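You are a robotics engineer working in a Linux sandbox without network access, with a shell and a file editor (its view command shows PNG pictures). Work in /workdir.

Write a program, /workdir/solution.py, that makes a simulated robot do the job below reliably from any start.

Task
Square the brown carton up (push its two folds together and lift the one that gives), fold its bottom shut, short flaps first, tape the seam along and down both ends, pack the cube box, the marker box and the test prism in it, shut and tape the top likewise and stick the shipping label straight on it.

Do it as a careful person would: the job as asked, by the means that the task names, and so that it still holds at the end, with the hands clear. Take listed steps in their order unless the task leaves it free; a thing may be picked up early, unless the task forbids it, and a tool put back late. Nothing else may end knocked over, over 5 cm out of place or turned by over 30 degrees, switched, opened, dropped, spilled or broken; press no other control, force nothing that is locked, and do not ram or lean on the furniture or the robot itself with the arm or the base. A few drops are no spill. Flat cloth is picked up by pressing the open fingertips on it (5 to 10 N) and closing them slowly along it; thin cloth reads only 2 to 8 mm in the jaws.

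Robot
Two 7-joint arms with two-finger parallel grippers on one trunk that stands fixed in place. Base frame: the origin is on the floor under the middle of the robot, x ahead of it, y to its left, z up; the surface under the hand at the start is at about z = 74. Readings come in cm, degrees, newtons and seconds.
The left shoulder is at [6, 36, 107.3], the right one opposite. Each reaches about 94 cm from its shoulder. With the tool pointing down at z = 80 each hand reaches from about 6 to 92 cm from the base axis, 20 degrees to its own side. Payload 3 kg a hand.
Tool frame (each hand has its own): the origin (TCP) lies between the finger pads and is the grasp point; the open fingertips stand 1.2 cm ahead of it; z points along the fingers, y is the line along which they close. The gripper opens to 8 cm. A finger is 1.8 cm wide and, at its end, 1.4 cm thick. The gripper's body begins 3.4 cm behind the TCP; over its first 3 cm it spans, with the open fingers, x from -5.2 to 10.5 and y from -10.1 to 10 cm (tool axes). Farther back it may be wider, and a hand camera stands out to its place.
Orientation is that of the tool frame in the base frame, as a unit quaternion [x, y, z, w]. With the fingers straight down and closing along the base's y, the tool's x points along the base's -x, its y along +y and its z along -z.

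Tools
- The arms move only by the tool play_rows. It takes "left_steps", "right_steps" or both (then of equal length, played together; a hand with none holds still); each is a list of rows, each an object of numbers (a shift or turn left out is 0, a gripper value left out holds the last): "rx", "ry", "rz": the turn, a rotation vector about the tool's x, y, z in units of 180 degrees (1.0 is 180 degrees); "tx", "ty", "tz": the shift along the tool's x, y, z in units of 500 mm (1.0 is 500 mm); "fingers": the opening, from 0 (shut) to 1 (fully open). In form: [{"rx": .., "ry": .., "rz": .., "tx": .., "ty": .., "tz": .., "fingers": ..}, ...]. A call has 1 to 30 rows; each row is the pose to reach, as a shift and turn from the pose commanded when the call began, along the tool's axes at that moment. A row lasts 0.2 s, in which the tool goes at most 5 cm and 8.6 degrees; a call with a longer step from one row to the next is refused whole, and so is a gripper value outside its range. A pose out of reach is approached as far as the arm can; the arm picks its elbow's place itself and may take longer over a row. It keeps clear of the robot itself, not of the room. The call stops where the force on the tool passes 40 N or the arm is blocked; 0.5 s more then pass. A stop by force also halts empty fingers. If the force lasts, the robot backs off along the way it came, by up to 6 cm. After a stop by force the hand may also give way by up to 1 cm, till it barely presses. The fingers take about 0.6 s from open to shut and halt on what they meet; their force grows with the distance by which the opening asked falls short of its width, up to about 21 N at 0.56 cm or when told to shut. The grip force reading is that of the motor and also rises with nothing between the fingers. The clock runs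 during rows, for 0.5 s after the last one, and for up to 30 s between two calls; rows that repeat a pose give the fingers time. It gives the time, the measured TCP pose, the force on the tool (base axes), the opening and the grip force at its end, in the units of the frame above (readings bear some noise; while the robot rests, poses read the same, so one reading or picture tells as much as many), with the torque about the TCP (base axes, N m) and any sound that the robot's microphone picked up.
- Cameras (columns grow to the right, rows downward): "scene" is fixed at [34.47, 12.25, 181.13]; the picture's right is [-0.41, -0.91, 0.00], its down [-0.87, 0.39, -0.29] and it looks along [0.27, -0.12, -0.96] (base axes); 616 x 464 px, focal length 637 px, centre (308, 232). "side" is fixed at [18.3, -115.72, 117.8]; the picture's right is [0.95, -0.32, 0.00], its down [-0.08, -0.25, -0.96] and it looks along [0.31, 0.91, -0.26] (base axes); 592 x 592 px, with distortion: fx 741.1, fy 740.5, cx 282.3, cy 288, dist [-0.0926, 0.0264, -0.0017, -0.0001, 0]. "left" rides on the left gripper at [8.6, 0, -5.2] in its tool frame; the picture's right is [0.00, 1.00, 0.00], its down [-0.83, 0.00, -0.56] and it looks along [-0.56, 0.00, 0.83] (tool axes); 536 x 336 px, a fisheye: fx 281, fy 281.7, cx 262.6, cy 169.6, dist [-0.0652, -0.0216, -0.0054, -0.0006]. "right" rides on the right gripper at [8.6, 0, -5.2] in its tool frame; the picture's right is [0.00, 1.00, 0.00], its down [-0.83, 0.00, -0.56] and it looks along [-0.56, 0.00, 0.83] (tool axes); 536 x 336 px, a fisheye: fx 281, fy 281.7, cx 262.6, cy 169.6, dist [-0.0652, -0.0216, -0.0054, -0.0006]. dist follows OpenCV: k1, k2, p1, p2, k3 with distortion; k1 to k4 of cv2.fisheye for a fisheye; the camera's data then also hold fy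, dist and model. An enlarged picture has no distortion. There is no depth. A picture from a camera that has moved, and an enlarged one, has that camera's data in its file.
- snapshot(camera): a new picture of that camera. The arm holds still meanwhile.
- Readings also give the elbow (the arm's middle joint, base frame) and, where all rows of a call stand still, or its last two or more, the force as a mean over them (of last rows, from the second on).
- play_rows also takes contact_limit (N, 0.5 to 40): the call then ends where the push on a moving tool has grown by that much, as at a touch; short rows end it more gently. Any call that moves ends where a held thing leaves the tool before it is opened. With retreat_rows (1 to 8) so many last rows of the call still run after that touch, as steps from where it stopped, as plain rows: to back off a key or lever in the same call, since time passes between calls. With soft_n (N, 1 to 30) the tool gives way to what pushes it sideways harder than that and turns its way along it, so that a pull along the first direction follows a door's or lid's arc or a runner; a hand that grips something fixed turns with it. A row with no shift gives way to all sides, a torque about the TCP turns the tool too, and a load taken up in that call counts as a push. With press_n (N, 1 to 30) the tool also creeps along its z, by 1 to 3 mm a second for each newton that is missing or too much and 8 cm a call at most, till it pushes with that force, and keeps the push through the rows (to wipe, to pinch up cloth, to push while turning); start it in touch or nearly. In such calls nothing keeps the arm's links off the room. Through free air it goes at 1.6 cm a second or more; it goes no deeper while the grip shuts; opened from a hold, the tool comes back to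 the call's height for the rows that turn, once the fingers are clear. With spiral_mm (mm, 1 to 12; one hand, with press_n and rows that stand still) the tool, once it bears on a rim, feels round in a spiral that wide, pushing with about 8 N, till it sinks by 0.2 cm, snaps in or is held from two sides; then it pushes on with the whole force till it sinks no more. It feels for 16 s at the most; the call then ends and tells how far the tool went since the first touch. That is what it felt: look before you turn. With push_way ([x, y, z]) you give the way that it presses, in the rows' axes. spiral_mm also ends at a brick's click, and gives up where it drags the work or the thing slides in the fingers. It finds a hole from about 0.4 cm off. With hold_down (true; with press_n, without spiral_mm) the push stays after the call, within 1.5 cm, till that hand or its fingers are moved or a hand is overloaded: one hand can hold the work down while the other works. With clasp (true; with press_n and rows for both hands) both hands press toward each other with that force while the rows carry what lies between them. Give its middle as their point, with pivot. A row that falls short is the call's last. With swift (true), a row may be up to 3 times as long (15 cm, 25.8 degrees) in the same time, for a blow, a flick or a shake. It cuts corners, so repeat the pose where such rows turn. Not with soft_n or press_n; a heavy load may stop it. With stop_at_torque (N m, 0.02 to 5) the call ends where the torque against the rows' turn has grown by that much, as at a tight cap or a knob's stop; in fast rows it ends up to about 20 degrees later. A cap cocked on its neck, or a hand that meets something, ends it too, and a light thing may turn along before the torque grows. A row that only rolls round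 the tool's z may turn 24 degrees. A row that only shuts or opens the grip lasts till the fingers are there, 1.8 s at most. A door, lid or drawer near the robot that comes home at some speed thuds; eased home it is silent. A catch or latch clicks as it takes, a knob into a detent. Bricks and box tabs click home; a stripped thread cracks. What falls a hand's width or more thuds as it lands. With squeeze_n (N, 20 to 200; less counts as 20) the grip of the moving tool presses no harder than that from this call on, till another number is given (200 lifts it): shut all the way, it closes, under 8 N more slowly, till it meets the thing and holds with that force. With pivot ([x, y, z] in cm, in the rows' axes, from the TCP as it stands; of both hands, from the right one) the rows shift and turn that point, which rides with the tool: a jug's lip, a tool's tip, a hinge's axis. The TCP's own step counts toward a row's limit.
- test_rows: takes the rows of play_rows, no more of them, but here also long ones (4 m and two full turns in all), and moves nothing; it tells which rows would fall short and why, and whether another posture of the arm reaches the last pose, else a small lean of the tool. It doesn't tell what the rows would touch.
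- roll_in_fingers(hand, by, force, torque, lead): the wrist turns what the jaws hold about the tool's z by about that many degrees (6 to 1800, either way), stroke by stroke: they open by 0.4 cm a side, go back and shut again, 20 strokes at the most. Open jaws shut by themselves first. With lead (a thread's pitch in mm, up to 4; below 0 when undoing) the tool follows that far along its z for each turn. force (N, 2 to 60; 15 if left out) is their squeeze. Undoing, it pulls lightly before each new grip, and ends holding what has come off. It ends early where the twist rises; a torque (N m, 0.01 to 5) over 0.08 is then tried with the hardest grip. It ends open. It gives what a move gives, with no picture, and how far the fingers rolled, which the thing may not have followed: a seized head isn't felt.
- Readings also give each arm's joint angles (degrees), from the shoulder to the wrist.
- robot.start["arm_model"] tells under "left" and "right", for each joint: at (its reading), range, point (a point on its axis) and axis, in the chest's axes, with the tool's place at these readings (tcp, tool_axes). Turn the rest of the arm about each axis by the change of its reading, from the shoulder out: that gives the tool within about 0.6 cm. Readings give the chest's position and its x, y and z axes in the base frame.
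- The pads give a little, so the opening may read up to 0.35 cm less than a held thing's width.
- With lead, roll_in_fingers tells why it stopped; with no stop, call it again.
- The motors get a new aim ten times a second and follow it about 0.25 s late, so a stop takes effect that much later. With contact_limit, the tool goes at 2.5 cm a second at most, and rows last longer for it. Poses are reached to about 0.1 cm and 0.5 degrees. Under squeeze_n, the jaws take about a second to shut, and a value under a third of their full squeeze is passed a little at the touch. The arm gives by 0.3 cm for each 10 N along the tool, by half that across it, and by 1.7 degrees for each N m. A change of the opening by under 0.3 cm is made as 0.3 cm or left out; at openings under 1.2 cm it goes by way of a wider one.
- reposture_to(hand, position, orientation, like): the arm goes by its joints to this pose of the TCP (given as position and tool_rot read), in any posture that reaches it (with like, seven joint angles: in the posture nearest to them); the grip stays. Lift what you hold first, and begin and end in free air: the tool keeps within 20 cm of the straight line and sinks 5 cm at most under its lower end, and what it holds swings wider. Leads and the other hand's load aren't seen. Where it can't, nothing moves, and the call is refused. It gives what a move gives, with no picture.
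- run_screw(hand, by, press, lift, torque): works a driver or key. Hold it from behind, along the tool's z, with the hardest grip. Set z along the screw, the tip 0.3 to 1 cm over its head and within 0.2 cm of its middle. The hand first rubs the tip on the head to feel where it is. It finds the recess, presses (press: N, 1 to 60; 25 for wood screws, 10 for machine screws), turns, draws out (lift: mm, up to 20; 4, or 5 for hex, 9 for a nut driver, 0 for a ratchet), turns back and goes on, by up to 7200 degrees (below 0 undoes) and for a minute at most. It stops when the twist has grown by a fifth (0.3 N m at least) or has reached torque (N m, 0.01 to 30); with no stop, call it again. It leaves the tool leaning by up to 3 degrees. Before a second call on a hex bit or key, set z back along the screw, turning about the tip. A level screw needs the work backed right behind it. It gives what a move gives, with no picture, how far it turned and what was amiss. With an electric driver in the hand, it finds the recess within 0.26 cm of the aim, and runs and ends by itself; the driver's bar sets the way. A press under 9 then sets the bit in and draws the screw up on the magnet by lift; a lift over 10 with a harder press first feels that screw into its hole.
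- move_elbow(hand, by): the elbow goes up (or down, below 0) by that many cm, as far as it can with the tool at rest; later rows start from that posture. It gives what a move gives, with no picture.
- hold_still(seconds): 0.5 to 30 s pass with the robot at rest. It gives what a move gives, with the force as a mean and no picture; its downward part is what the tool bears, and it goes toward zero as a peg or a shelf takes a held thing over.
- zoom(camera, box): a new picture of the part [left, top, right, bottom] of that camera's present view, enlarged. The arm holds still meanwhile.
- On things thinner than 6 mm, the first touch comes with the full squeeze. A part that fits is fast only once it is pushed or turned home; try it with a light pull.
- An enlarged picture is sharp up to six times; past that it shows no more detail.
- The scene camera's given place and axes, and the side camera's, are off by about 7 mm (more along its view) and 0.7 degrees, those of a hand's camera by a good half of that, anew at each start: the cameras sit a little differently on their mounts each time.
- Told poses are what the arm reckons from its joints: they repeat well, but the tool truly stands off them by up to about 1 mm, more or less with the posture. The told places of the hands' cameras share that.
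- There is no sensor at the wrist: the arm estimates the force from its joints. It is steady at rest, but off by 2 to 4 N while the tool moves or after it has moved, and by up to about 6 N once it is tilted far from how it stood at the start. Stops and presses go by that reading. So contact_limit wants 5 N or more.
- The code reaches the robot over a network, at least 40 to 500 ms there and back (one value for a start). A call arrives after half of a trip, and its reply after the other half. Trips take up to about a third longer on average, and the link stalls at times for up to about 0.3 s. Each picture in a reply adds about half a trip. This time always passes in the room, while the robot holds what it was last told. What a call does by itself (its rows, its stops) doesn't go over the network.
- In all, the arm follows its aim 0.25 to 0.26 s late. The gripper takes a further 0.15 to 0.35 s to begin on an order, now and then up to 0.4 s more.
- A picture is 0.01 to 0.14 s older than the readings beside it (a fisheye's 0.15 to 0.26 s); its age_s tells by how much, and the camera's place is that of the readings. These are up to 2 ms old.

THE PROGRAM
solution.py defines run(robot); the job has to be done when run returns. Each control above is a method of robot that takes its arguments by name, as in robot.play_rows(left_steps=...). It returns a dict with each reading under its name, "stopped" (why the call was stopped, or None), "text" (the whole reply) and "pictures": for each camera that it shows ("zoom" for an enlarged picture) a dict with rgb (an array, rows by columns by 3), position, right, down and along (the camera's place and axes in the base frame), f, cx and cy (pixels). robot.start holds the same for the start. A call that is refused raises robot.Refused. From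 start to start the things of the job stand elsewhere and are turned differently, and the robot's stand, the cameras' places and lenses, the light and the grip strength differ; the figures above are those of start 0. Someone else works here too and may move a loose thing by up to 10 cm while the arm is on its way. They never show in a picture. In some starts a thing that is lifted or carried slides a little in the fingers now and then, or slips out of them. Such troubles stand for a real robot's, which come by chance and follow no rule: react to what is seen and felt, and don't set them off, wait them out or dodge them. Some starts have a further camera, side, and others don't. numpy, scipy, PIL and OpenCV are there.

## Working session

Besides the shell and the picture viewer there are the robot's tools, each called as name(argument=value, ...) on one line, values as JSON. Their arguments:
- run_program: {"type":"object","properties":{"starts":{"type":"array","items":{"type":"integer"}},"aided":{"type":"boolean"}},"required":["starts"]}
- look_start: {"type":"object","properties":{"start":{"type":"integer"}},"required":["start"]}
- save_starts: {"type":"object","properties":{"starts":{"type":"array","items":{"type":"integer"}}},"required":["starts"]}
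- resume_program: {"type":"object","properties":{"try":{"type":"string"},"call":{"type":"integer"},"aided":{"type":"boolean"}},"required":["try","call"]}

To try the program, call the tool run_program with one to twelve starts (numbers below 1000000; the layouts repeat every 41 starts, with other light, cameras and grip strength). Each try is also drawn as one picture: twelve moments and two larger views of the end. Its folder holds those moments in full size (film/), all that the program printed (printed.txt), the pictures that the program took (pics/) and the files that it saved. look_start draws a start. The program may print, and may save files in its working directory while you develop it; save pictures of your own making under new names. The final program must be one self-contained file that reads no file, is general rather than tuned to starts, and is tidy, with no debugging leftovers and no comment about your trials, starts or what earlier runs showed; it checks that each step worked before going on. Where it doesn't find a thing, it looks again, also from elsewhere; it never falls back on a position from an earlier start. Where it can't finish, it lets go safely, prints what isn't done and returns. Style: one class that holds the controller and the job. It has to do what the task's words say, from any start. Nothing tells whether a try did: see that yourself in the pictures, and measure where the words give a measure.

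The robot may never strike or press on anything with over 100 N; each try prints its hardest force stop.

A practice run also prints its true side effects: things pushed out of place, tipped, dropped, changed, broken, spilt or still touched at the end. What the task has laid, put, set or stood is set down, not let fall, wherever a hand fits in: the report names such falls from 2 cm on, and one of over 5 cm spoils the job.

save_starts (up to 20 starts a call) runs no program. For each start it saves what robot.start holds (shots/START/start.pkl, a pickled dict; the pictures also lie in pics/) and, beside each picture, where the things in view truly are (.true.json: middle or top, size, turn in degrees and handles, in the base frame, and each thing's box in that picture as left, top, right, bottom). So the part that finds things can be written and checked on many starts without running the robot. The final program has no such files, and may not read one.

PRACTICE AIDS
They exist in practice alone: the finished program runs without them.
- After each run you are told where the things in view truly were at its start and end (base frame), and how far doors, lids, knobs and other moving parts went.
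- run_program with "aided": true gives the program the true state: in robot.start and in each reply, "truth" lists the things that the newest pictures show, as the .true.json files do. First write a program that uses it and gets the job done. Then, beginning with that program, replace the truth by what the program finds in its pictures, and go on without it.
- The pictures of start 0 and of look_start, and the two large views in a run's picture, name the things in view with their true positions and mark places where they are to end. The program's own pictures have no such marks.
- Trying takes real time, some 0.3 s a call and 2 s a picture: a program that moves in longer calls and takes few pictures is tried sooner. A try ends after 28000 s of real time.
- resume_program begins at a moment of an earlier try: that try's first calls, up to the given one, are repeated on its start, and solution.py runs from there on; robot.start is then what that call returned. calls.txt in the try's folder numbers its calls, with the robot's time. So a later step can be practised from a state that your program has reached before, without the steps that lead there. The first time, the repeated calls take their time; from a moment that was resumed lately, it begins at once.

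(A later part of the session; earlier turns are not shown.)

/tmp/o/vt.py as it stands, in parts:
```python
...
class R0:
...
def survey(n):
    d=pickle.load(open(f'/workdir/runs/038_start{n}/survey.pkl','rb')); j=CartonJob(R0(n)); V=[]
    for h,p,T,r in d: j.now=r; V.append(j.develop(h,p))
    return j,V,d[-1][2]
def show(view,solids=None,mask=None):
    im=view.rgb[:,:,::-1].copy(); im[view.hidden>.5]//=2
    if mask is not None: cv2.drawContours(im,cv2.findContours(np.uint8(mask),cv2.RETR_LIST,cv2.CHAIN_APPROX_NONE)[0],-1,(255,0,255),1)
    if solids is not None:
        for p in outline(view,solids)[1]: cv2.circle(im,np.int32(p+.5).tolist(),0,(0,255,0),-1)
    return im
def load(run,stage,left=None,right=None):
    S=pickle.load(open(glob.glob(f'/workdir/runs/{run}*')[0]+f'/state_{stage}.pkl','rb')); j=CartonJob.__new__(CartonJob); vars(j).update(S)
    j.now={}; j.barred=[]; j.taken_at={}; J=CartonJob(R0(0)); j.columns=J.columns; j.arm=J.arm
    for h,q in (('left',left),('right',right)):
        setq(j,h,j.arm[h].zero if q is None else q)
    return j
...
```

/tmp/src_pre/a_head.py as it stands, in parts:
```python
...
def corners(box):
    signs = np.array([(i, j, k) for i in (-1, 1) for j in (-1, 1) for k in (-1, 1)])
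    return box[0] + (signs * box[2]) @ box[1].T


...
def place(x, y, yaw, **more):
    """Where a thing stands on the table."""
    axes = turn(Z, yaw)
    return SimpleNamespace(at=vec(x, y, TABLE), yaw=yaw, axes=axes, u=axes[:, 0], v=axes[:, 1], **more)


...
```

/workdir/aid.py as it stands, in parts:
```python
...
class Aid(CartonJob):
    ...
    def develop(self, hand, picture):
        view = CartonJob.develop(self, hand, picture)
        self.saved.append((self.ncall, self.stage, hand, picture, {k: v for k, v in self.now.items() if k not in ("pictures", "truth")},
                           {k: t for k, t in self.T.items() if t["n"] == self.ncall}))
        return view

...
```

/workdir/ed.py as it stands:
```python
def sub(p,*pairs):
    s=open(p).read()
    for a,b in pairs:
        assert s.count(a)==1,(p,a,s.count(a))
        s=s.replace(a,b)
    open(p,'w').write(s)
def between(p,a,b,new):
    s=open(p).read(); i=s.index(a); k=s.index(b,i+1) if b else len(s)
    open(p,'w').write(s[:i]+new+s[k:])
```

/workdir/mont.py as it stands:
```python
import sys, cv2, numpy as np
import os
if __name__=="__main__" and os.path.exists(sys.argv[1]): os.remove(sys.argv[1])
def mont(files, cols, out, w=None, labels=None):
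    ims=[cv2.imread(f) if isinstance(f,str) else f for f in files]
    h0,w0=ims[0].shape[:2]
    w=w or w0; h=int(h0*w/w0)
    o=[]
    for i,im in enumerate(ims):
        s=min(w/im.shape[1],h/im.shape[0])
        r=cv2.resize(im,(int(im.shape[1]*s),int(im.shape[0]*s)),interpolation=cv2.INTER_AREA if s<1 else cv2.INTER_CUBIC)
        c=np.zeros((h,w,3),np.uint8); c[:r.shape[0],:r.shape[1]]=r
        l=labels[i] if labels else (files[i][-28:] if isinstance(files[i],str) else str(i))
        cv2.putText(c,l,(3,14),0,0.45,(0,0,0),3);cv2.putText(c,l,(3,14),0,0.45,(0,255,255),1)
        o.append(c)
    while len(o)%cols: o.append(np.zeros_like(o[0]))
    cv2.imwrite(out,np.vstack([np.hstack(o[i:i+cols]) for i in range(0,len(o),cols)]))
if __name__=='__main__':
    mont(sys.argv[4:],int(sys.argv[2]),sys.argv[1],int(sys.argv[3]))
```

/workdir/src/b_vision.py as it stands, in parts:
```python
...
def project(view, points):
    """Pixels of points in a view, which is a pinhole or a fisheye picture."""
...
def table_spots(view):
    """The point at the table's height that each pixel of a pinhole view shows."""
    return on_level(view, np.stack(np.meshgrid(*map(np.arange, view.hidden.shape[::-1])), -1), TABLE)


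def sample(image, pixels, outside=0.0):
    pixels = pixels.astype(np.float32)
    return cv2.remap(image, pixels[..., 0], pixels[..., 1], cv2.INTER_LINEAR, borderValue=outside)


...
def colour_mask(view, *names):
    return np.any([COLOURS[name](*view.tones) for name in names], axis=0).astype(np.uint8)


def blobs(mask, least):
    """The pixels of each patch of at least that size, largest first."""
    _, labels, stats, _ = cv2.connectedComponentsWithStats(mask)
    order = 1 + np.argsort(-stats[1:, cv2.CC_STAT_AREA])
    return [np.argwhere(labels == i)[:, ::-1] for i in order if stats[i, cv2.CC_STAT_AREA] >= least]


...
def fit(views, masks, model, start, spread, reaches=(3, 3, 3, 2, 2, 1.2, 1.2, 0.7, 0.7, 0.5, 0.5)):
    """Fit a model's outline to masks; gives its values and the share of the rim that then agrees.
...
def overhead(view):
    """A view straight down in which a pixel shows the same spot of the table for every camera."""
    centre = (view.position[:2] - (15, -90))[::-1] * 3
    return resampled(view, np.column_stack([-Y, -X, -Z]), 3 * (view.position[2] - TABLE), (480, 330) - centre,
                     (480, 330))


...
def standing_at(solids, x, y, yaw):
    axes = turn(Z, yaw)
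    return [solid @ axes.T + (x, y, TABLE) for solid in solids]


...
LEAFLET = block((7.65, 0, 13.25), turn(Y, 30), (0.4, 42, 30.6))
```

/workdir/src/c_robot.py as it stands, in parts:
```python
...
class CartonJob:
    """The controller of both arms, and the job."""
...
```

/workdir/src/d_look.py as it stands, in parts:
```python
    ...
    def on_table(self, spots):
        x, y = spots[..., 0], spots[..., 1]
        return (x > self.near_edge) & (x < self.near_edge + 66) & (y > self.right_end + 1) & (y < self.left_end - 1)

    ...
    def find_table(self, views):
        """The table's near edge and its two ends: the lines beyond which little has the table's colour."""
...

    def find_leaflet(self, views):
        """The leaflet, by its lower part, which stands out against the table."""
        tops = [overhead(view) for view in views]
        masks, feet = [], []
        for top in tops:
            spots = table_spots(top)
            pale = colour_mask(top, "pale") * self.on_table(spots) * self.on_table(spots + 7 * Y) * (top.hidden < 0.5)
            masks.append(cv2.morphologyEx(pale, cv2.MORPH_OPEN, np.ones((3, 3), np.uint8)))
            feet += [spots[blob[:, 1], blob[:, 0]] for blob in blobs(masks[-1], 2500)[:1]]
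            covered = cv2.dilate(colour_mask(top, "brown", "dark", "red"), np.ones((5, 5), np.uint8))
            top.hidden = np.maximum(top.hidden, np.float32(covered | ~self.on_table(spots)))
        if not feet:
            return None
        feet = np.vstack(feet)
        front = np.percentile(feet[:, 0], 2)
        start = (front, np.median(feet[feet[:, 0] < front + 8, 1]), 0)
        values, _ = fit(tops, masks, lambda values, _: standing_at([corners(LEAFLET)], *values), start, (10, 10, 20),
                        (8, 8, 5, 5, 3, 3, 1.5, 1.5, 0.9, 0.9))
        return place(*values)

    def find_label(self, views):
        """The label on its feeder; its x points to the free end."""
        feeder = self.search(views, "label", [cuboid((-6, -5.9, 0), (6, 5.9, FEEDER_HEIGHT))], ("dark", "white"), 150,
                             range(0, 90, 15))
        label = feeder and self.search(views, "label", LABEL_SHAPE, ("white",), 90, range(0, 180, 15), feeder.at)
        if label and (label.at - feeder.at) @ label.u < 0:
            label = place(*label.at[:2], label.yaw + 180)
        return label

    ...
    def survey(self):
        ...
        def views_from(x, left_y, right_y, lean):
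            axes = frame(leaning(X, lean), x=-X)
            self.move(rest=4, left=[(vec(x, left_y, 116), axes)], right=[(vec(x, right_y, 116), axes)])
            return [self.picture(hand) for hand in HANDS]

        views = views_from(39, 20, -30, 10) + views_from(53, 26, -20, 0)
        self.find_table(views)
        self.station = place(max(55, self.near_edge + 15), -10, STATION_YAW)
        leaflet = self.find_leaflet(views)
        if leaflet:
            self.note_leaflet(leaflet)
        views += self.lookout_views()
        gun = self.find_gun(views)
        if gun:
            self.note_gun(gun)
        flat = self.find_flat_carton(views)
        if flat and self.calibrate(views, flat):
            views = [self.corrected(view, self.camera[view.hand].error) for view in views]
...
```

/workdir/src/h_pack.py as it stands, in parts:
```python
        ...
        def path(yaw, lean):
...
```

View /workdir/v/a.png

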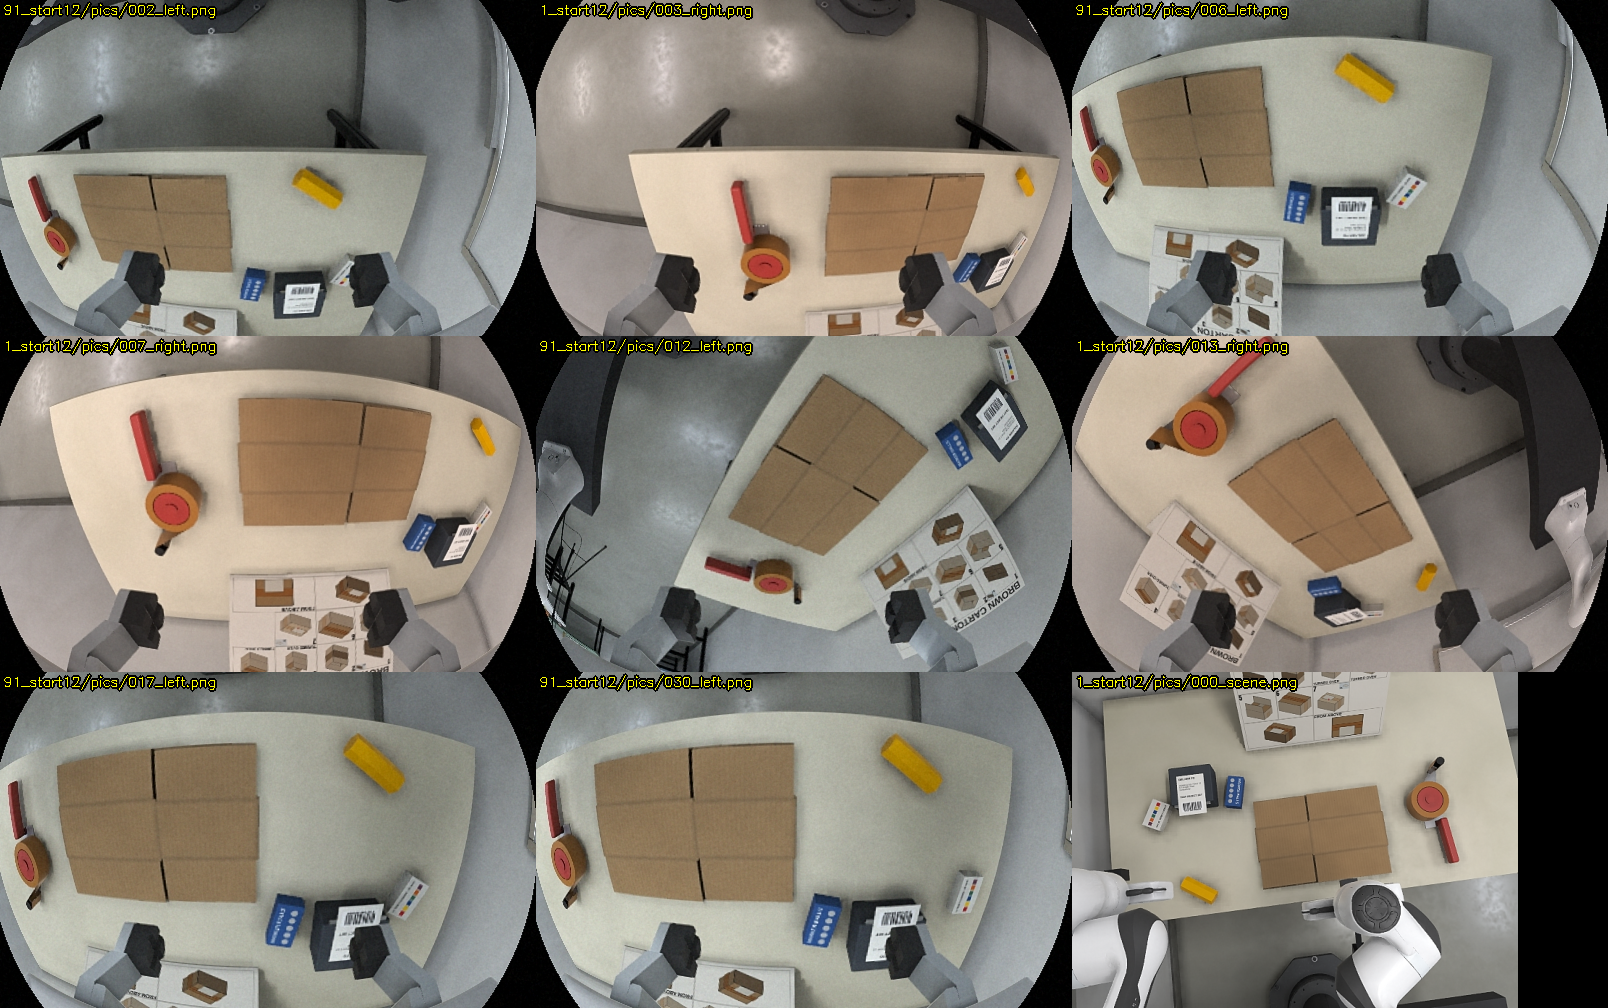

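```bash
cd /workdir; export OMP_NUM_THREADS=1; cat > x14.py <<'EOF'
from vt import *
import os
def views_of(f):
    V=pickle.load(open(f,'rb')); n=int(os.path.dirname(f).split('start')[1]); j=CartonJob(R0(n)); out=[]
    for e in V[:6]:
        if e[1]!='survey': return None
        j.now=e[4]; out.append(j.develop(e[2],e[3]))
    return j,out,n
def sizes(j,views):
    o=[]
    for top in map(overhead,views):
        spots=table_spots(top); pale=colour_mask(top,'pale')*j.on_table(spots)*j.on_table(spots+7*Y)*(top.hidden<.5)
        b=blobs(cv2.morphologyEx(pale,cv2.MORPH_OPEN,np.ones((3,3),np.uint8)),10); o.append(len(b[0]) if b else 0)
    return o
if __name__=='__main__':
  for n in range(41):
    if not os.path.exists(f'runs/038_start{n}/survey.pkl'): continue
    j,V,T=survey(n); j.find_table(V[:4]); a=j.find_leaflet(V[:4]); b=j.find_leaflet(V)
    t=[x for x in (T.values() if isinstance(T,dict) else T) if x['name']=='leaflet']
    print(n,round(j.near_edge),sizes(j,V),a and (a.at[:2].round(1),round(a.yaw)),b and (b.at[:2].round(1),round(b.yaw)),flush=True)
EOF
python x14.py; pgrep -fa x13; cat v/o.txt
```

```text
1 52 [4170, 5229, 7112, 1481] (array([91.2, -8. ]), -2) (array([91.2, -8. ]), -2)
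7 48 [1641, 3297, 4188, 1387] (array([ 95.1, -21.5]), -2) (array([ 95.1, -21.5]), -2)
11 39 [2489, 5544, 7718, 6910] (array([ 77.7, -10.2]), -8) (array([ 77.7, -10.2]), -8)
23 39 [1313, 3072, 4597, 1277] (array([ 88.2, -16.8]), 1) (array([ 88.2, -16.8]), 1)
26 38 [1262, 1831, 4535, 1319] (array([ 87.9, -13.5]), 1) (array([ 87.9, -13.5]), 1)
30 43 [1542, 4322, 4657, 2005] (array([ 90.7, -19. ]), 4) (array([ 90.7, -19. ]), 4)
34 25 [1798, 3831, 5173, 4820] (array([ 74.2, -16.8]), 0) (array([ 74.2, -16.8]), 0)
39 34 [2638, 6296, 5967, 6147] (array([ 78.5, -22.6]), -11) (array([ 78.5, -22.6]), -11)
1033 cpu 9 pack:FAIL the cube box could not be packed
1040 cpu 5 pack:DRAG mark [-2.  4.] 30 | pack:DRAG test [-2. -3.] 30
1045 cpu 59 pack:FAIL the marker box could not be packed
1075 cpu 18 pack:FAIL the marker box could not be packed
```

```bash
cd /workdir; export OMP_NUM_THREADS=1; cat > x15.py <<'EOF'
from x14 import *
seen=set()
for f in sorted(glob.glob('runs/*/views.pkl'))[::-1]:
    n=int(os.path.dirname(f).split('start')[1])
    if n in seen: continue
    try: r=views_of(f)
    except Exception as e: continue
    if not r or len(r[1])<6: continue
    j,V,n=r; seen.add(n); j.find_table(V[:4]); a=j.find_leaflet(V[:4]); b=j.find_leaflet(V)
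    s=lambda a:a and f'{a.at[:2].round(1)} {a.yaw:.0f}'
    print(f[5:-10],round(j.near_edge),sizes(j,V),s(a),'|',s(b),'| tab',np.round(json.load(open('tab.json')).get(str(n%41),[0]*6)[3:],1),flush=True)
EOF
sed -i '1a import json' x15.py; python x15.py; python - <<'EOF'
import pickle; 
S=None
import glob,json
print(sorted(glob.glob('/workdir/runs/091_start12/pics/002*')), json.load(open('/workdir/runs/091_start12/pics/002_left.json')))
EOF
```

```text
081_start72 39 [2252, 2759, 4492, 4791, 4931, 4975] [87.  -7.1] -1 | [87.1 -7.1] -1 | tab [88.  -6.5  0.6]
081_start70 42 [1244, 1327, 2309, 2666, 2148, 2377] [ 92.6 -17.2] 1 | [ 92.7 -17.1] 1 | tab [ 92.4 -17.2   0.4]
081_start69 34 [1234, 4943, 6429, 6314, 6791, 6107] [ 80.1 -18.4] -6 | [ 80.2 -18.6] -6 | tab [ 80.4 -18.1  -4.6]
081_start68 44 [1228, 2981, 3854, 5491, 4451, 4419] [ 91.3 -20.8] 4 | [ 91.3 -20.7] 4 | tab [ 91.  -21.6   3.3]
081_start67 38 [2413, 3025, 4024, 4548, 3191, 4431] [ 87.9 -13.3] -0 | [ 26.4 -43. ] -30 | tab [ 88.  -12.    2.3]
081_start66 48 [1326, 1675, 4531, 6181, 6250, 6080] [ 92.4 -16.6] -3 | [ 92.4 -16.6] -3 | tab [ 92.7 -15.8  -4.9]
081_start64 38 [1381, 2917, 2270, 4464, 2270, 2730] [ 88.7 -16.9] 0 | [ 88.9 -16.9] 0 | tab [ 88.1 -16.9   2.1]
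081_start62 39 [2374, 1564, 2446, 4354, 3527, 4343] [87.6 -6.8] 1 | [87.6 -6.8] 1 | tab [86.6 -7.1 -0.2]
081_start61 39 [1471, 2851, 4620, 4610, 4521, 4796] [ 87.6 -11.9] -0 | [ 87.5 -12. ] 0 | tab [ 88.1 -12.5  -1.9]
081_start57 39 [1942, 4389, 6036, 6770, 6475, 7371] [ 80.7 -12.3] 5 | [ 80.6 -12.2] 5 | tab [ 81.2 -12.7   3.2]
081_start45 39 [1293, 4826, 4856, 5573, 5073, 5598] [ 84.7 -22.8] 5 | [ 84.8 -22.7] 5 | tab [ 85.  -22.8   4.8]
081_start41 34 [1875, 3832, 7069, 6429, 7098, 6719] [78.5 -8.4] -11 | [78.5 -8.6] -10 | tab [78.2 -9.2 -9.1]
080_start9 38 [1535, 1605, 3797, 4092, 3093, 3891] [88.  -8.5] -2 | [88.  -8.5] -2 | tab [88.  -8.6 -2.5]
080_start73 48 [1232, 770, 1759, 2979, 2682, 2570] [ 98.4 -17.5] 0 | [ 98.4 -17.2] 0 | tab [ 97.7 -18.7   1.7]
080_start7 49 [1231, 1840, 3690, 5828, 5277, 5279] [ 95.  -22.1] -0 | [ 94.9 -21.8] -0 | tab [ 94.9 -22.5  -0.7]
080_start46 39 [2352, 2852, 2772, 4785, 5744, 5026] [86.1 -6.7] -3 | [86.1 -6.7] -3 | tab [85.5 -6.3 -2. ]
080_start42 52 [1719, 1192, 2188, 5901, 7440, 7843] [91.9 -8.7] -0 | [91.5 -9. ] 1 | tab [91.3 -8.1 -0.6]
080_start3 43 [2713, 1048, 2171, 3367, 3351, 2210] [92.8 -1.3] 1 | [93.2 -1.4] -0 | tab [93.3 -1.1 -0.9]
080_start19 39 [4434, 2335, 6878, 7347, 7083, 7255] [79.1  5.7] -6 | [79.2  5.8] -6 | tab [79.3  5.8 -5.8]
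080_start18 34 [1270, 3470, 5043, 4961, 5517, 5218] [ 82.4 -17. ] 1 | [ 81.9 -17. ] 1 | tab [ 82.  -16.6  -1. ]
080_start17 48 [1380, 2340, 3409, 5518, 7729, 5869] [ 94.4 -19.8] 13 | [ 92.1 -10.2] -7 | tab [ 94.  -20.9   9.5]
080_start15 34 [1236, 3905, 4826, 5277, 5371, 4848] [ 82.1 -17.9] -0 | [ 82.2 -18. ] -1 | tab [ 81.9 -17.6  -0.5]
080_start14 48 [1237, 1248, 1211, 2956, 2538, 3353] [ 99.  -11.7] 0 | [ 99.  -11.6] 0 | tab [ 99.3 -11.6  -0.2]
080_start10 43 [1225, 2956, 3558, 4922, 3907, 4068] [ 92.4 -17.9] 0 | [ 92.5 -17.7] 0 | tab [ 92.5 -18.4   0.5]
077_start6 48 [1335, 3073, 3846, 6087, 5977, 5724] [ 93.5 -15.9] -4 | [ 93.3 -16. ] -3 | tab [ 93.6 -15.9  -4. ]
077_start5 39 [2528, 2768, 2855, 4863, 4020, 4968] [85.5 -6.5] -2 | [85.6 -6.5] -2 | tab [85.5 -6.3 -2. ]
077_start39 34 [2152, 5771, 7629, 6443, 7403, 6448] [ 78.5 -22.5] -11 | [ 78.7 -22.6] -11 | tab [ 78.7 -22.8 -10.4]
077_start32 49 [1284, 1912, 1248, 5070, 4334, 4381] [ 97.4 -17.2] -0 | [ 97.4 -17.1] 0 | tab [ 97.7 -18.7   1.7]
077_start24 34 [1258, 3593, 4597, 5187, 5189, 4936] [ 82.5 -17. ] 0 | [ 82.5 -16.9] 0 | tab [ 82.5 -17.1   1.3]
077_start13 43 [2843, 3622, 6322, 6283, 7410, 7543] [84.2 -6.6] 2 | [84.  -6.9] 2 | tab [84.4 -6.6  0.7]
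077_start11 39 [1870, 4928, 8556, 7942, 8098, 7849] [ 77.7 -10.2] -8 | [ 77.5 -10.3] -7 | tab [ 77.2 -10.7  -6. ]
077_start1 52 [1838, 2150, 4793, 6155, 7904, 7904] [91.2 -8.1] -2 | [91.  -8.1] -1 | tab [91.3 -8.1 -0.6]
075_start34 25 [1226, 1677, 5205, 4862, 4076, 3462] [ 74.2 -16.8] -0 | [ 74.3 -16.8] -0 | tab [ 74.  -17.   -0.1]
073_start8 38 [1331, 2833, 3391, 4534, 2641, 3938] [ 88.8 -17. ] 1 | [ 88.8 -17. ] 1 | tab [ 88.7 -17.    1.4]
073_start35 44 [1216, 5063, 5016, 6102, 6243, 6032] [ 88.  -17.4] -3 | [ 88.  -17.3] -3 | tab [ 88.2 -17.2  -3. ]
073_start2 24 [1113, 3718, 4887, 5053, 5274, 5407] [ 71.9 -17.2] -1 | [ 71.9 -17.3] 0 | tab [ 72.  -17.   -1.2]
071_start30 43 [1268, 3428, 3930, 5644, 5025, 4345] [ 90.6 -19.2] 4 | [ 90.7 -19.2] 4 | tab [ 91.1 -19.3   3.6]
071_start22 45 [1300, 2341, 2382, 4739, 3198, 2766] [ 93.3 -24.6] -3 | [ 93.2 -24.3] -3 | tab [ 93.6 -25.7  -2.5]
071_start12 48 [1436, 1105, 1402, 3329, 3529, 3416] [97.5 -7.5] 1 | [97.5 -7.9] 2 | tab [98.3 -9.   0.2]
066_start4 39 [1266, 4729, 4943, 5534, 5019, 5563] [ 85.  -22.9] 5 | [ 85.2 -22.8] 5 | tab [ 85.  -22.8   4.8]
066_start16 39 [1933, 4032, 5684, 6156, 6154, 6823] [ 80.7 -12. ] 3 | [ 80.6 -12.2] 4 | tab [ 81.2 -12.7   3.2]
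041_start0 34 [1965, 3736, 6957, 6243, 7184, 6392] [78.4 -9. ] -9 | [78.4 -9. ] -9 | tab [78.2 -9.2 -9.1]
['/workdir/runs/091_start12/pics/002_left.json', '/workdir/runs/091_start12/pics/002_left.png'] {'position': [31.42, 19.93, 122.58], 'right': [-0.0049, 1.0, 0.0018], 'down': [0.912, 0.0037, 0.4102], 'along': [0.4102, 0.0036, -0.912], 'f': 281.0, 'cx': 262.6, 'cy': 169.6, 'fy': 281.7, 'dist': [-0.0652, -0.0216, -0.0054, -0.0006], 'model': 'fisheye', 'age_s': 0.156}
```

```bash
cd /workdir; export OMP_NUM_THREADS=1; cat > x16.py <<'EOF'
from x14 import *
import json
V0=pickle.load(open('runs/071_start12/views.pkl','rb'))[:6]; j=CartonJob(R0(12)); V=[]
for e,f in zip(V0,['002_left','003_right','006_left','007_right','012_left','013_right']):
    p=json.load(open(f'runs/091_start12/pics/{f}.json')); p['rgb']=cv2.imread(f'runs/091_start12/pics/{f}.png')[:,:,::-1]; j.now=e[4]; V.append(j.develop(e[2],p))
j.find_table(V[:4]); print(j.near_edge,sizes(j,V),j.camera['left'].table,j.camera['right'].table)
j2,V2,_=views_of('runs/071_start12/views.pkl'); j2.find_table(V2[:4]); print(j2.near_edge,sizes(j2,V2),j2.camera['left'].table,j2.camera['right'].table)
ims=[]
for J,W in((j,V),(j2,V2)):
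  for v in (W[0],W[2],W[3],W[4]):
    top=overhead(v); spots=table_spots(top); ims.append(show(top,None,colour_mask(top,'pale')*J.on_table(spots)*J.on_table(spots+7*Y)*(top.hidden<.5)))
mont(ims,4,'v/a.png',400)
EOF
python x16.py
```

```text
48.333333333333336 [1437, 1102, 1419, 2169, 3415, 2140] [179. 181. 167.] [203. 186. 164.]
48.333333333333336 [1436, 1105, 1402, 3329, 3529, 3416] [179. 181. 167.] [203. 186. 164.]
```

View /workdir/v/a.png

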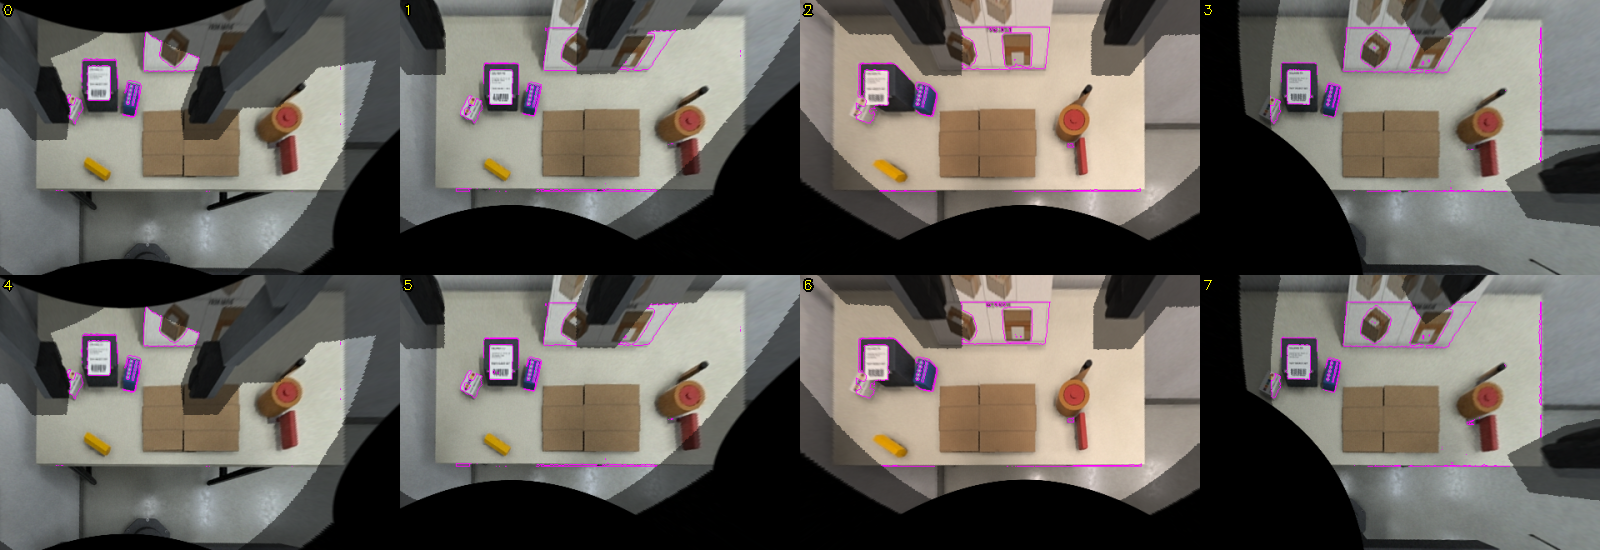

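```bash
cd /workdir; export OMP_NUM_THREADS=1; python - <<'EOF'
from ed import *
sub('src/d_look.py',
('''            feet += [spots[blob[:, 1], blob[:, 0]] for blob in blobs(masks[-1], 2500)[:1]]
''','''            whole = cv2.morphologyEx(masks[-1], cv2.MORPH_CLOSE, np.ones((5, 5), np.uint8))
            feet += [spots[blob[:, 1], blob[:, 0]] for blob in blobs(whole, 2500)[:1]]
'''),
('''        leaflet = self.find_leaflet(views)
''','''        leaflet = self.find_leaflet(views) or self.find_leaflet(views_from(62, 15, -18, -5))
'''))
sub('x14.py',("b=blobs(cv2.morphologyEx(pale,cv2.MORPH_OPEN,np.ones((3,3),np.uint8)),10)","b=blobs(cv2.morphologyEx(cv2.morphologyEx(pale,cv2.MORPH_OPEN,np.ones((3,3),np.uint8)),cv2.MORPH_CLOSE,np.ones((5,5),np.uint8)),10)"))
sub('x15.py',("; b=j.find_leaflet(V)",""),("'|',s(b),",""),("sizes(j,V)","sizes(j,V[:4])"))
EOF
python x16.py; python x15.py
```

```text
48.333333333333336 [1450, 1151, 1419, 3521, 4539, 3402] [179. 181. 167.] [203. 186. 164.]
48.333333333333336 [1448, 1153, 1403, 3430, 4688, 3427] [179. 181. 167.] [203. 186. 164.]
081_start72 39 [2266, 2779, 4565, 4943] [87.  -7.1] -1 | tab [88.  -6.5  0.6]
081_start70 42 [1263, 1333, 2948, 3766] [ 92.6 -17.2] 1 | tab [ 92.4 -17.2   0.4]
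081_start69 34 [1239, 5082, 6452, 6455] [ 80.1 -18.4] -6 | tab [ 80.4 -18.1  -4.6]
081_start68 44 [1228, 3075, 3904, 5634] [ 91.3 -20.8] 4 | tab [ 91.  -21.6   3.3]
081_start67 38 [2553, 3047, 4043, 4575] [ 53.8 -60.6] 51 | tab [ 88.  -12.    2.3]
081_start66 48 [1510, 3207, 4655, 6248] [ 92.4 -16.6] -3 | tab [ 92.7 -15.8  -4.9]
081_start64 38 [1381, 2975, 3401, 4496] [ 88.7 -16.9] 0 | tab [ 88.1 -16.9   2.1]
081_start62 39 [2387, 2237, 2464, 4383] [87.6 -6.8] 1 | tab [86.6 -7.1 -0.2]
081_start61 39 [1473, 2870, 4644, 4631] [ 87.6 -11.9] -0 | tab [ 88.1 -12.5  -1.9]
081_start57 39 [2052, 4563, 6149, 6832] [ 80.7 -12.3] 5 | tab [ 81.2 -12.7   3.2]
081_start45 39 [1293, 4855, 4915, 5670] [ 84.7 -22.8] 5 | tab [ 85.  -22.8   4.8]
081_start41 34 [1886, 3837, 7137, 6447] [78.5 -8.4] -11 | tab [78.2 -9.2 -9.1]
080_start9 38 [1540, 1748, 3811, 4120] [88.  -8.5] -2 | tab [88.  -8.6 -2.5]
080_start73 48 [1233, 772, 1763, 3922] [ 98.4 -17.5] 0 | tab [ 97.7 -18.7   1.7]
080_start7 49 [1231, 1855, 4052, 5967] [ 95.  -22.1] -0 | tab [ 94.9 -22.5  -0.7]
080_start46 39 [2360, 2864, 2804, 4806] [86.1 -6.7] -3 | tab [85.5 -6.3 -2. ]
080_start42 52 [1730, 1869, 2222, 5940] [91.9 -8.7] -0 | tab [91.3 -8.1 -0.6]
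080_start3 43 [4041, 1048, 2257, 3379] [97.1 15.8] -27 | tab [93.3 -1.1 -0.9]
080_start19 39 [4458, 2338, 6985, 7382] [79.1  5.7] -6 | tab [79.3  5.8 -5.8]
080_start18 34 [1275, 3539, 5084, 5049] [ 82.4 -17. ] 1 | tab [ 82.  -16.6  -1. ]
080_start17 48 [1382, 2343, 5624, 5535] [91.5 -7. ] -16 | tab [ 94.  -20.9   9.5]
080_start15 34 [1241, 3927, 4895, 5365] [ 82.1 -17.9] -0 | tab [ 81.9 -17.6  -0.5]
080_start14 48 [1237, 1259, 1211, 3069] [ 99.  -11.7] 0 | tab [ 99.3 -11.6  -0.2]
080_start10 43 [1232, 2970, 3574, 4945] [ 92.4 -17.9] 0 | tab [ 92.5 -18.4   0.5]
077_start6 48 [1335, 3076, 3949, 6110] [ 93.5 -15.9] -4 | tab [ 93.6 -15.9  -4. ]
077_start5 39 [2540, 2783, 5072, 4900] [85.5 -6.5] -2 | tab [85.5 -6.3 -2. ]
077_start39 34 [2191, 5807, 7672, 6547] [ 78.5 -22.5] -11 | tab [ 78.7 -22.8 -10.4]
077_start32 49 [1288, 1920, 1789, 5081] [ 97.4 -17.2] -0 | tab [ 97.7 -18.7   1.7]
077_start24 34 [1287, 3666, 4621, 5217] [ 82.5 -17. ] 0 | tab [ 82.5 -17.1   1.3]
077_start13 43 [2852, 3646, 6382, 6416] [84.2 -6.6] 2 | tab [84.4 -6.6  0.7]
077_start11 39 [1878, 4943, 8609, 7975] [ 77.7 -10.2] -8 | tab [ 77.2 -10.7  -6. ]
077_start1 52 [1842, 2155, 4835, 6215] [91.2 -8.1] -2 | tab [91.3 -8.1 -0.6]
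075_start34 25 [1228, 1683, 5270, 4905] [ 74.2 -16.8] -0 | tab [ 74.  -17.   -0.1]
073_start8 38 [1331, 2851, 3468, 4565] [ 88.8 -17. ] 1 | tab [ 88.7 -17.    1.4]
073_start35 44 [1218, 5144, 5031, 6120] [ 88.  -17.4] -3 | tab [ 88.2 -17.2  -3. ]
073_start2 24 [1129, 3746, 4930, 5075] [ 71.9 -17.2] -1 | tab [ 72.  -17.   -1.2]
071_start30 43 [1272, 3458, 3946, 5685] [ 90.6 -19.2] 4 | tab [ 91.1 -19.3   3.6]
071_start22 45 [1301, 2351, 3938, 4819] [ 93.3 -24.6] -3 | tab [ 93.6 -25.7  -2.5]
071_start12 48 [1448, 1153, 1403, 3430] [97.5 -7.5] 1 | tab [98.3 -9.   0.2]
066_start4 39 [1267, 4767, 5029, 5559] [ 85.  -22.9] 5 | tab [ 85.  -22.8   4.8]
066_start16 39 [1940, 4047, 5732, 6215] [ 80.7 -12. ] 3 | tab [ 81.2 -12.7   3.2]
041_start0 34 [1974, 3801, 7034, 6335] [78.4 -9. ] -9 | tab [78.2 -9.2 -9.1]
```

```bash
cd /workdir; export OMP_NUM_THREADS=1; python - <<'EOF'
from ed import *
between('src/d_look.py','    def find_leaflet(','    def find_label(','''    def find_leaflet(self, views):
        """The leaflet, by its lower part, which stands out against the table; or None."""
        tops, masks, votes = [overhead(view) for view in views], [], 0
        face = np.array([LEAFLET[0] + LEAFLET[1] @ (0, y, z) for y in range(-20, 21, 2) for z in range(-14, 3, 2)])
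        starts = [(x, y, yaw) for x in self.near_edge + np.arange(20, 62, 2) for y in range(-45, 31, 3)
                  for yaw in (-12, 0, 12)]
        faces = np.array([standing_at([face], *start)[0] for start in starts])
        for top in tops:
            spots = table_spots(top)
            pale = colour_mask(top, "pale") * self.on_table(spots) * self.on_table(spots + 7 * Y) * (top.hidden < 0.5)
            masks.append(cv2.morphologyEx(pale, cv2.MORPH_OPEN, np.ones((3, 3), np.uint8)))
            covered = cv2.dilate(colour_mask(top, "brown", "dark", "red"), np.ones((5, 5), np.uint8))
            top.hidden = np.maximum(top.hidden, np.float32(covered | ~self.on_table(spots)))
            votes += sample((2 * np.float32(masks[-1]) - 1) * (1 - top.hidden), project(top, faces)).mean(1)
        print('votes %.2f'%votes.max(),end=' ')
        if votes.max() < 0.25:
            return None
        values, _ = fit(tops, masks, lambda values, _: standing_at([corners(LEAFLET)], *values), starts[votes.argmax()],
                        (10, 10, 20), (5, 5, 3, 3, 1.5, 1.5, 0.9, 0.9))
        return place(*values)

''')
sub('x15.py',("sizes(j,V[:4]),",""))
sub('x16.py',("ims=[]\n","a=j.find_leaflet(V[:4]); print(a.at,a.yaw); ims=[]\n"))
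EOF
python x16.py; time python x15.py
```

```text
48.333333333333336 [1450, 1151, 1419, 3521, 4539, 3402] [179. 181. 167.] [203. 186. 164.]
48.333333333333336 [1448, 1153, 1403, 3430, 4688, 3427] [179. 181. 167.] [203. 186. 164.]
votes 0.53 [97.39 -7.57 74.  ] 1.69133105240733
votes 0.96 081_start72 39 [87.  -7.1] -1 | tab [88.  -6.5  0.6]
votes 0.61 081_start70 42 [ 92.6 -17.2] 1 | tab [ 92.4 -17.2   0.4]
votes 1.09 081_start69 34 [ 80.1 -18.4] -6 | tab [ 80.4 -18.1  -4.6]
votes 0.80 081_start68 44 [ 91.3 -20.8] 4 | tab [ 91.  -21.6   3.3]
votes 0.87 081_start67 38 [ 87.9 -13.3] -0 | tab [ 88.  -12.    2.3]
votes 0.83 081_start66 48 [ 92.4 -16.6] -3 | tab [ 92.7 -15.8  -4.9]
votes 0.75 081_start64 38 [ 88.7 -16.9] -0 | tab [ 88.1 -16.9   2.1]
votes 0.88 081_start62 39 [87.6 -6.8] 1 | tab [86.6 -7.1 -0.2]
votes 0.91 081_start61 39 [ 87.5 -11.9] -0 | tab [ 88.1 -12.5  -1.9]
votes 1.15 081_start57 39 [ 80.7 -12.3] 5 | tab [ 81.2 -12.7   3.2]
votes 1.00 081_start45 39 [ 84.7 -22.8] 5 | tab [ 85.  -22.8   4.8]
votes 1.24 081_start41 34 [78.5 -8.4] -11 | tab [78.2 -9.2 -9.1]
votes 0.75 080_start9 38 [88.  -8.5] -2 | tab [88.  -8.6 -2.5]
votes 0.46 080_start73 48 [ 98.4 -17.5] 0 | tab [ 97.7 -18.7   1.7]
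votes 0.74 080_start7 49 [ 95.1 -22.2] -0 | tab [ 94.9 -22.5  -0.7]
votes 0.89 080_start46 39 [86.1 -6.7] -3 | tab [85.5 -6.3 -2. ]
votes 0.77 080_start42 52 [91.9 -8.7] -0 | tab [91.3 -8.1 -0.6]
votes 0.65 080_start3 43 [92.8 -1.3] 1 | tab [93.3 -1.1 -0.9]
votes 1.17 080_start19 39 [79.1  5.7] -6 | tab [79.3  5.8 -5.8]
votes 0.93 080_start18 34 [ 82.4 -17. ] 1 | tab [ 82.  -16.6  -1. ]
votes 0.83 080_start17 48 [91.5 -7. ] -16 | tab [ 94.  -20.9   9.5]
votes 1.10 080_start15 34 [ 82.1 -17.9] -0 | tab [ 81.9 -17.6  -0.5]
votes 0.54 080_start14 48 [ 99.  -11.7] 0 | tab [ 99.3 -11.6  -0.2]
votes 0.93 080_start10 43 [ 92.4 -17.9] 0 | tab [ 92.5 -18.4   0.5]
votes 0.66 077_start6 48 [ 93.6 -15.8] -4 | tab [ 93.6 -15.9  -4. ]
votes 1.05 077_start5 39 [85.5 -6.5] -2 | tab [85.5 -6.3 -2. ]
votes 1.34 077_start39 34 [ 78.5 -22.5] -11 | tab [ 78.7 -22.8 -10.4]
votes 0.68 077_start32 49 [ 97.4 -17.2] 0 | tab [ 97.7 -18.7   1.7]
votes 1.01 077_start24 34 [ 82.5 -17. ] 0 | tab [ 82.5 -17.1   1.3]
votes 1.21 077_start13 43 [84.2 -6.6] 2 | tab [84.4 -6.6  0.7]
votes 1.23 077_start11 39 [ 77.7 -10.2] -8 | tab [ 77.2 -10.7  -6. ]
votes 0.93 077_start1 52 [91.2 -8.1] -2 | tab [91.3 -8.1 -0.6]
votes 0.82 075_start34 25 [ 74.2 -16.8] -0 | tab [ 74.  -17.   -0.1]
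votes 0.79 073_start8 38 [ 88.8 -17. ] 1 | tab [ 88.7 -17.    1.4]
votes 1.01 073_start35 44 [ 88.  -17.4] -3 | tab [ 88.2 -17.2  -3. ]
votes 1.12 073_start2 24 [ 71.8 -17.2] -1 | tab [ 72.  -17.   -1.2]
votes 0.83 071_start30 43 [ 90.6 -19.2] 4 | tab [ 91.1 -19.3   3.6]
votes 0.77 071_start22 45 [ 93.3 -24.6] -3 | tab [ 93.6 -25.7  -2.5]
votes 0.54 071_start12 48 [97.5 -7.5] 1 | tab [98.3 -9.   0.2]
votes 0.93 066_start4 39 [ 85.  -22.9] 5 | tab [ 85.  -22.8   4.8]
votes 1.07 066_start16 39 [ 80.7 -12. ] 3 | tab [ 81.2 -12.7   3.2]
votes 1.18 041_start0 34 [78.4 -8.9] -9 | tab [78.2 -9.2 -9.1]
real	0m11.321s
user	0m11.321s
sys	0m1.111s
```

```bash
cd /workdir; export OMP_NUM_THREADS=1; cat > x17.py <<'EOF'
from x14 import *
j,V,_=views_of('runs/080_start17/views.pkl'); j.find_table(V[:4]); a=j.find_leaflet(V[:4]); ims=[]
for v in V[:4]:
    top=overhead(v); spots=table_spots(top); ims.append(show(top,standing_at([corners(LEAFLET)],*a.at[:2],a.yaw),colour_mask(top,'pale')*j.on_table(spots)*j.on_table(spots+7*Y)*(top.hidden<.5)))
mont(ims,2,'v/a.png',720)
EOF
python x17.py
```

```text
votes 0.83 
```

View /workdir/v/a.png

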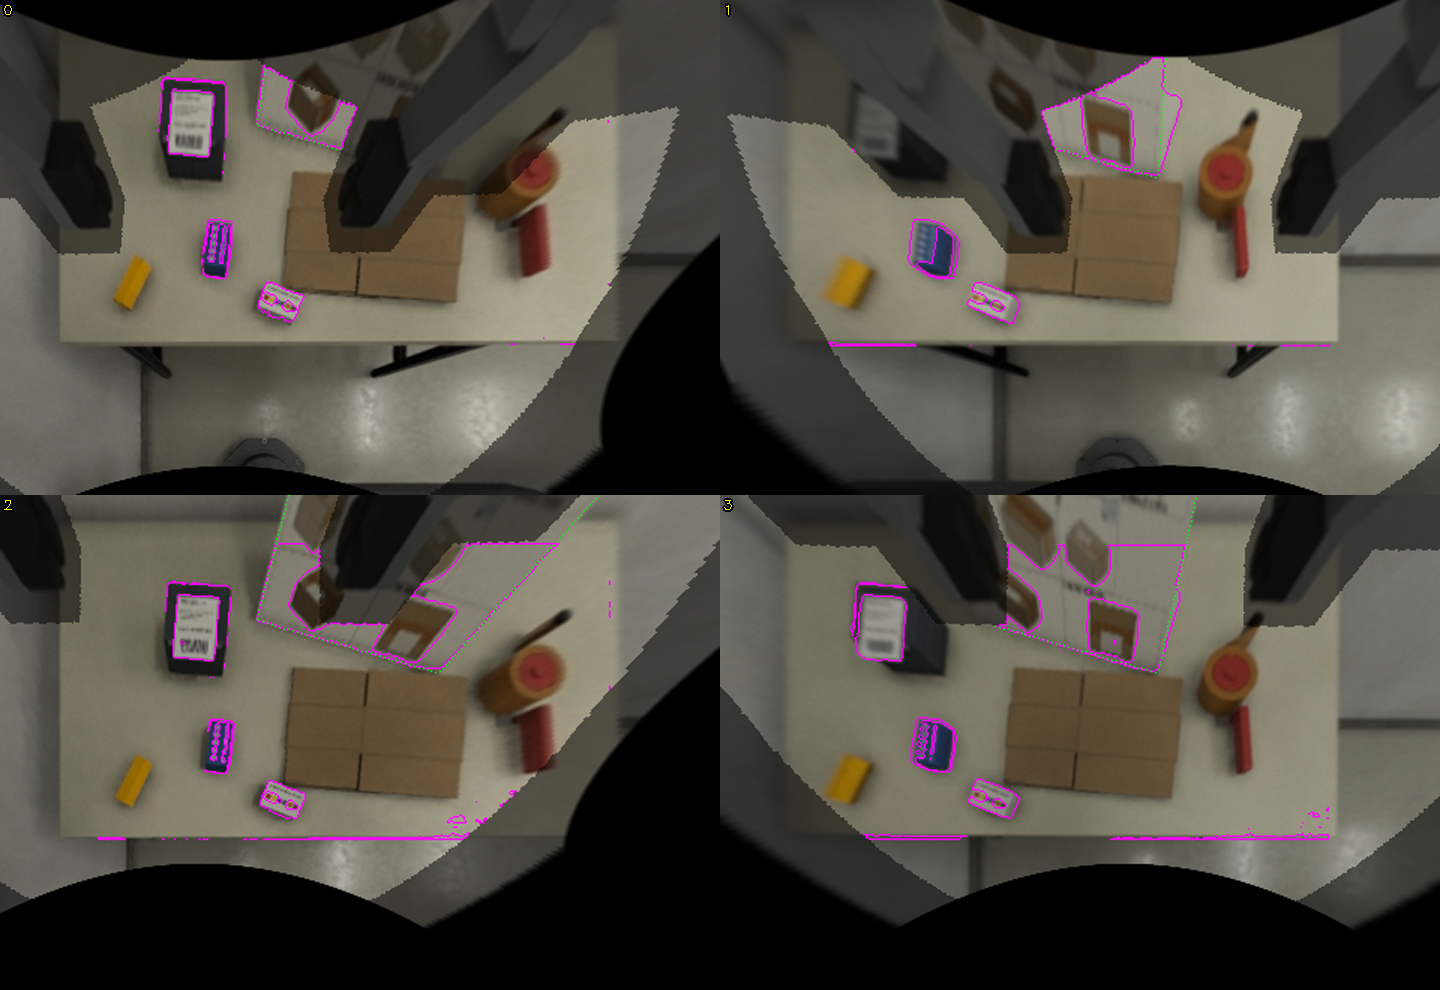

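```bash
cd /workdir; export OMP_NUM_THREADS=1; python - <<'EOF'
from ed import *
import json
sub('src/d_look.py',("        print('votes %.2f'%votes.max(),end=' ')\n",""),("for yaw in (-12, 0, 12)]","for yaw in range(-24, 25, 12)]"))
T=json.load(open('tab.json')); T['17'][3:]=[91.5,-7,-16]; T['40']=[38,57,-67,83,-3.3,-2]; json.dump(T,open('tab.json','w'))
EOF
python lint.py; python x15.py | awk '{print}' | cut -c1-70 | paste - - | head -30; ls shots | tr '\n' ' '; (python dry.py 17 $(seq 0 2 40) > v/dry_a.txt 2>&1 &) ; python dry.py $(seq 1 2 15) $(seq 19 2 39) > v/dry_b.txt 2>&1 &
sleep 100; cat v/dry_a.txt
```

```text
lint done 2342 lines, longest 120
081_start72 39 [87.  -7.1] -1 | tab [88.  -6.5  0.6]	081_start70 42 [ 92.6 -17.2] 1 | tab [ 92.4 -17.2   0.4]
081_start69 34 [ 80.1 -18.4] -6 | tab [ 80.4 -18.1  -4.6]	081_start68 44 [ 91.3 -20.8] 4 | tab [ 91.  -21.6   3.3]
081_start67 38 [ 87.9 -13.3] -0 | tab [ 88.  -12.    2.3]	081_start66 48 [ 92.4 -16.6] -3 | tab [ 92.7 -15.8  -4.9]
081_start64 38 [ 88.7 -16.9] -0 | tab [ 88.1 -16.9   2.1]	081_start62 39 [87.6 -6.8] 1 | tab [86.6 -7.1 -0.2]
081_start61 39 [ 87.5 -11.9] -0 | tab [ 88.1 -12.5  -1.9]	081_start57 39 [ 80.7 -12.3] 5 | tab [ 81.2 -12.7   3.2]
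081_start45 39 [ 84.7 -22.8] 5 | tab [ 85.  -22.8   4.8]	081_start41 34 [78.5 -8.4] -11 | tab [78.2 -9.2 -9.1]
080_start9 38 [88.  -8.5] -2 | tab [88.  -8.6 -2.5]	080_start73 48 [ 98.4 -17.5] 0 | tab [ 97.7 -18.7   1.7]
080_start7 49 [ 95.1 -22.2] -0 | tab [ 94.9 -22.5  -0.7]	080_start46 39 [86.1 -6.7] -3 | tab [85.5 -6.3 -2. ]
080_start42 52 [91.9 -8.7] -0 | tab [91.3 -8.1 -0.6]	080_start3 43 [92.8 -1.3] 1 | tab [93.3 -1.1 -0.9]
080_start19 39 [79.1  5.7] -6 | tab [79.3  5.8 -5.8]	080_start18 34 [ 82.4 -17. ] 1 | tab [ 82.  -16.6  -1. ]
080_start17 48 [91.5 -7. ] -16 | tab [ 91.5  -7.  -16. ]	080_start15 34 [ 82.1 -17.9] -0 | tab [ 81.9 -17.6  -0.5]
080_start14 48 [ 99.  -11.7] 0 | tab [ 99.3 -11.6  -0.2]	080_start10 43 [ 92.4 -17.9] 0 | tab [ 92.5 -18.4   0.5]
077_start6 48 [ 93.6 -15.8] -4 | tab [ 93.6 -15.9  -4. ]	077_start5 39 [85.5 -6.5] -2 | tab [85.5 -6.3 -2. ]
077_start39 34 [ 78.5 -22.5] -11 | tab [ 78.7 -22.8 -10.4]	077_start32 49 [ 97.4 -17.2] 0 | tab [ 97.7 -18.7   1.7]
077_start24 34 [ 82.5 -17. ] 0 | tab [ 82.5 -17.1   1.3]	077_start13 43 [84.2 -6.6] 2 | tab [84.4 -6.6  0.7]
077_start11 39 [ 77.7 -10.2] -8 | tab [ 77.2 -10.7  -6. ]	077_start1 52 [91.2 -8.1] -2 | tab [91.3 -8.1 -0.6]
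075_start34 25 [ 74.2 -16.8] -0 | tab [ 74.  -17.   -0.1]	073_start8 38 [ 88.8 -17. ] 1 | tab [ 88.7 -17.    1.4]
073_start35 44 [ 88.  -17.4] -3 | tab [ 88.2 -17.2  -3. ]	073_start2 24 [ 71.8 -17.2] -1 | tab [ 72.  -17.   -1.2]
071_start30 43 [ 90.6 -19.2] 4 | tab [ 91.1 -19.3   3.6]	071_start22 45 [ 93.3 -24.6] -3 | tab [ 93.6 -25.7  -2.5]
071_start12 48 [97.5 -7.5] 1 | tab [98.3 -9.   0.2]	066_start4 39 [ 85.  -22.9] 5 | tab [ 85.  -22.8   4.8]
066_start16 39 [ 80.7 -12. ] 3 | tab [ 81.2 -12.7   3.2]	041_start0 34 [78.4 -8.9] -9 | tab [78.2 -9.2 -9.1]
0 1 10 11 12 13 14 15 16 17 18 19 2 20 21 22 23 24 25 26 27 28 29 3 30 31 32 33 34 35 36 37 38 39 4 40 5 6 7 8 9 17 xe 49.0 st [ 61. -13.] legs 141 cpu 34 tape:grasp_gun cost 22
0 xe 39.333333333333336 st [ 54.33 -13.  ] legs 140 cpu 36 
```

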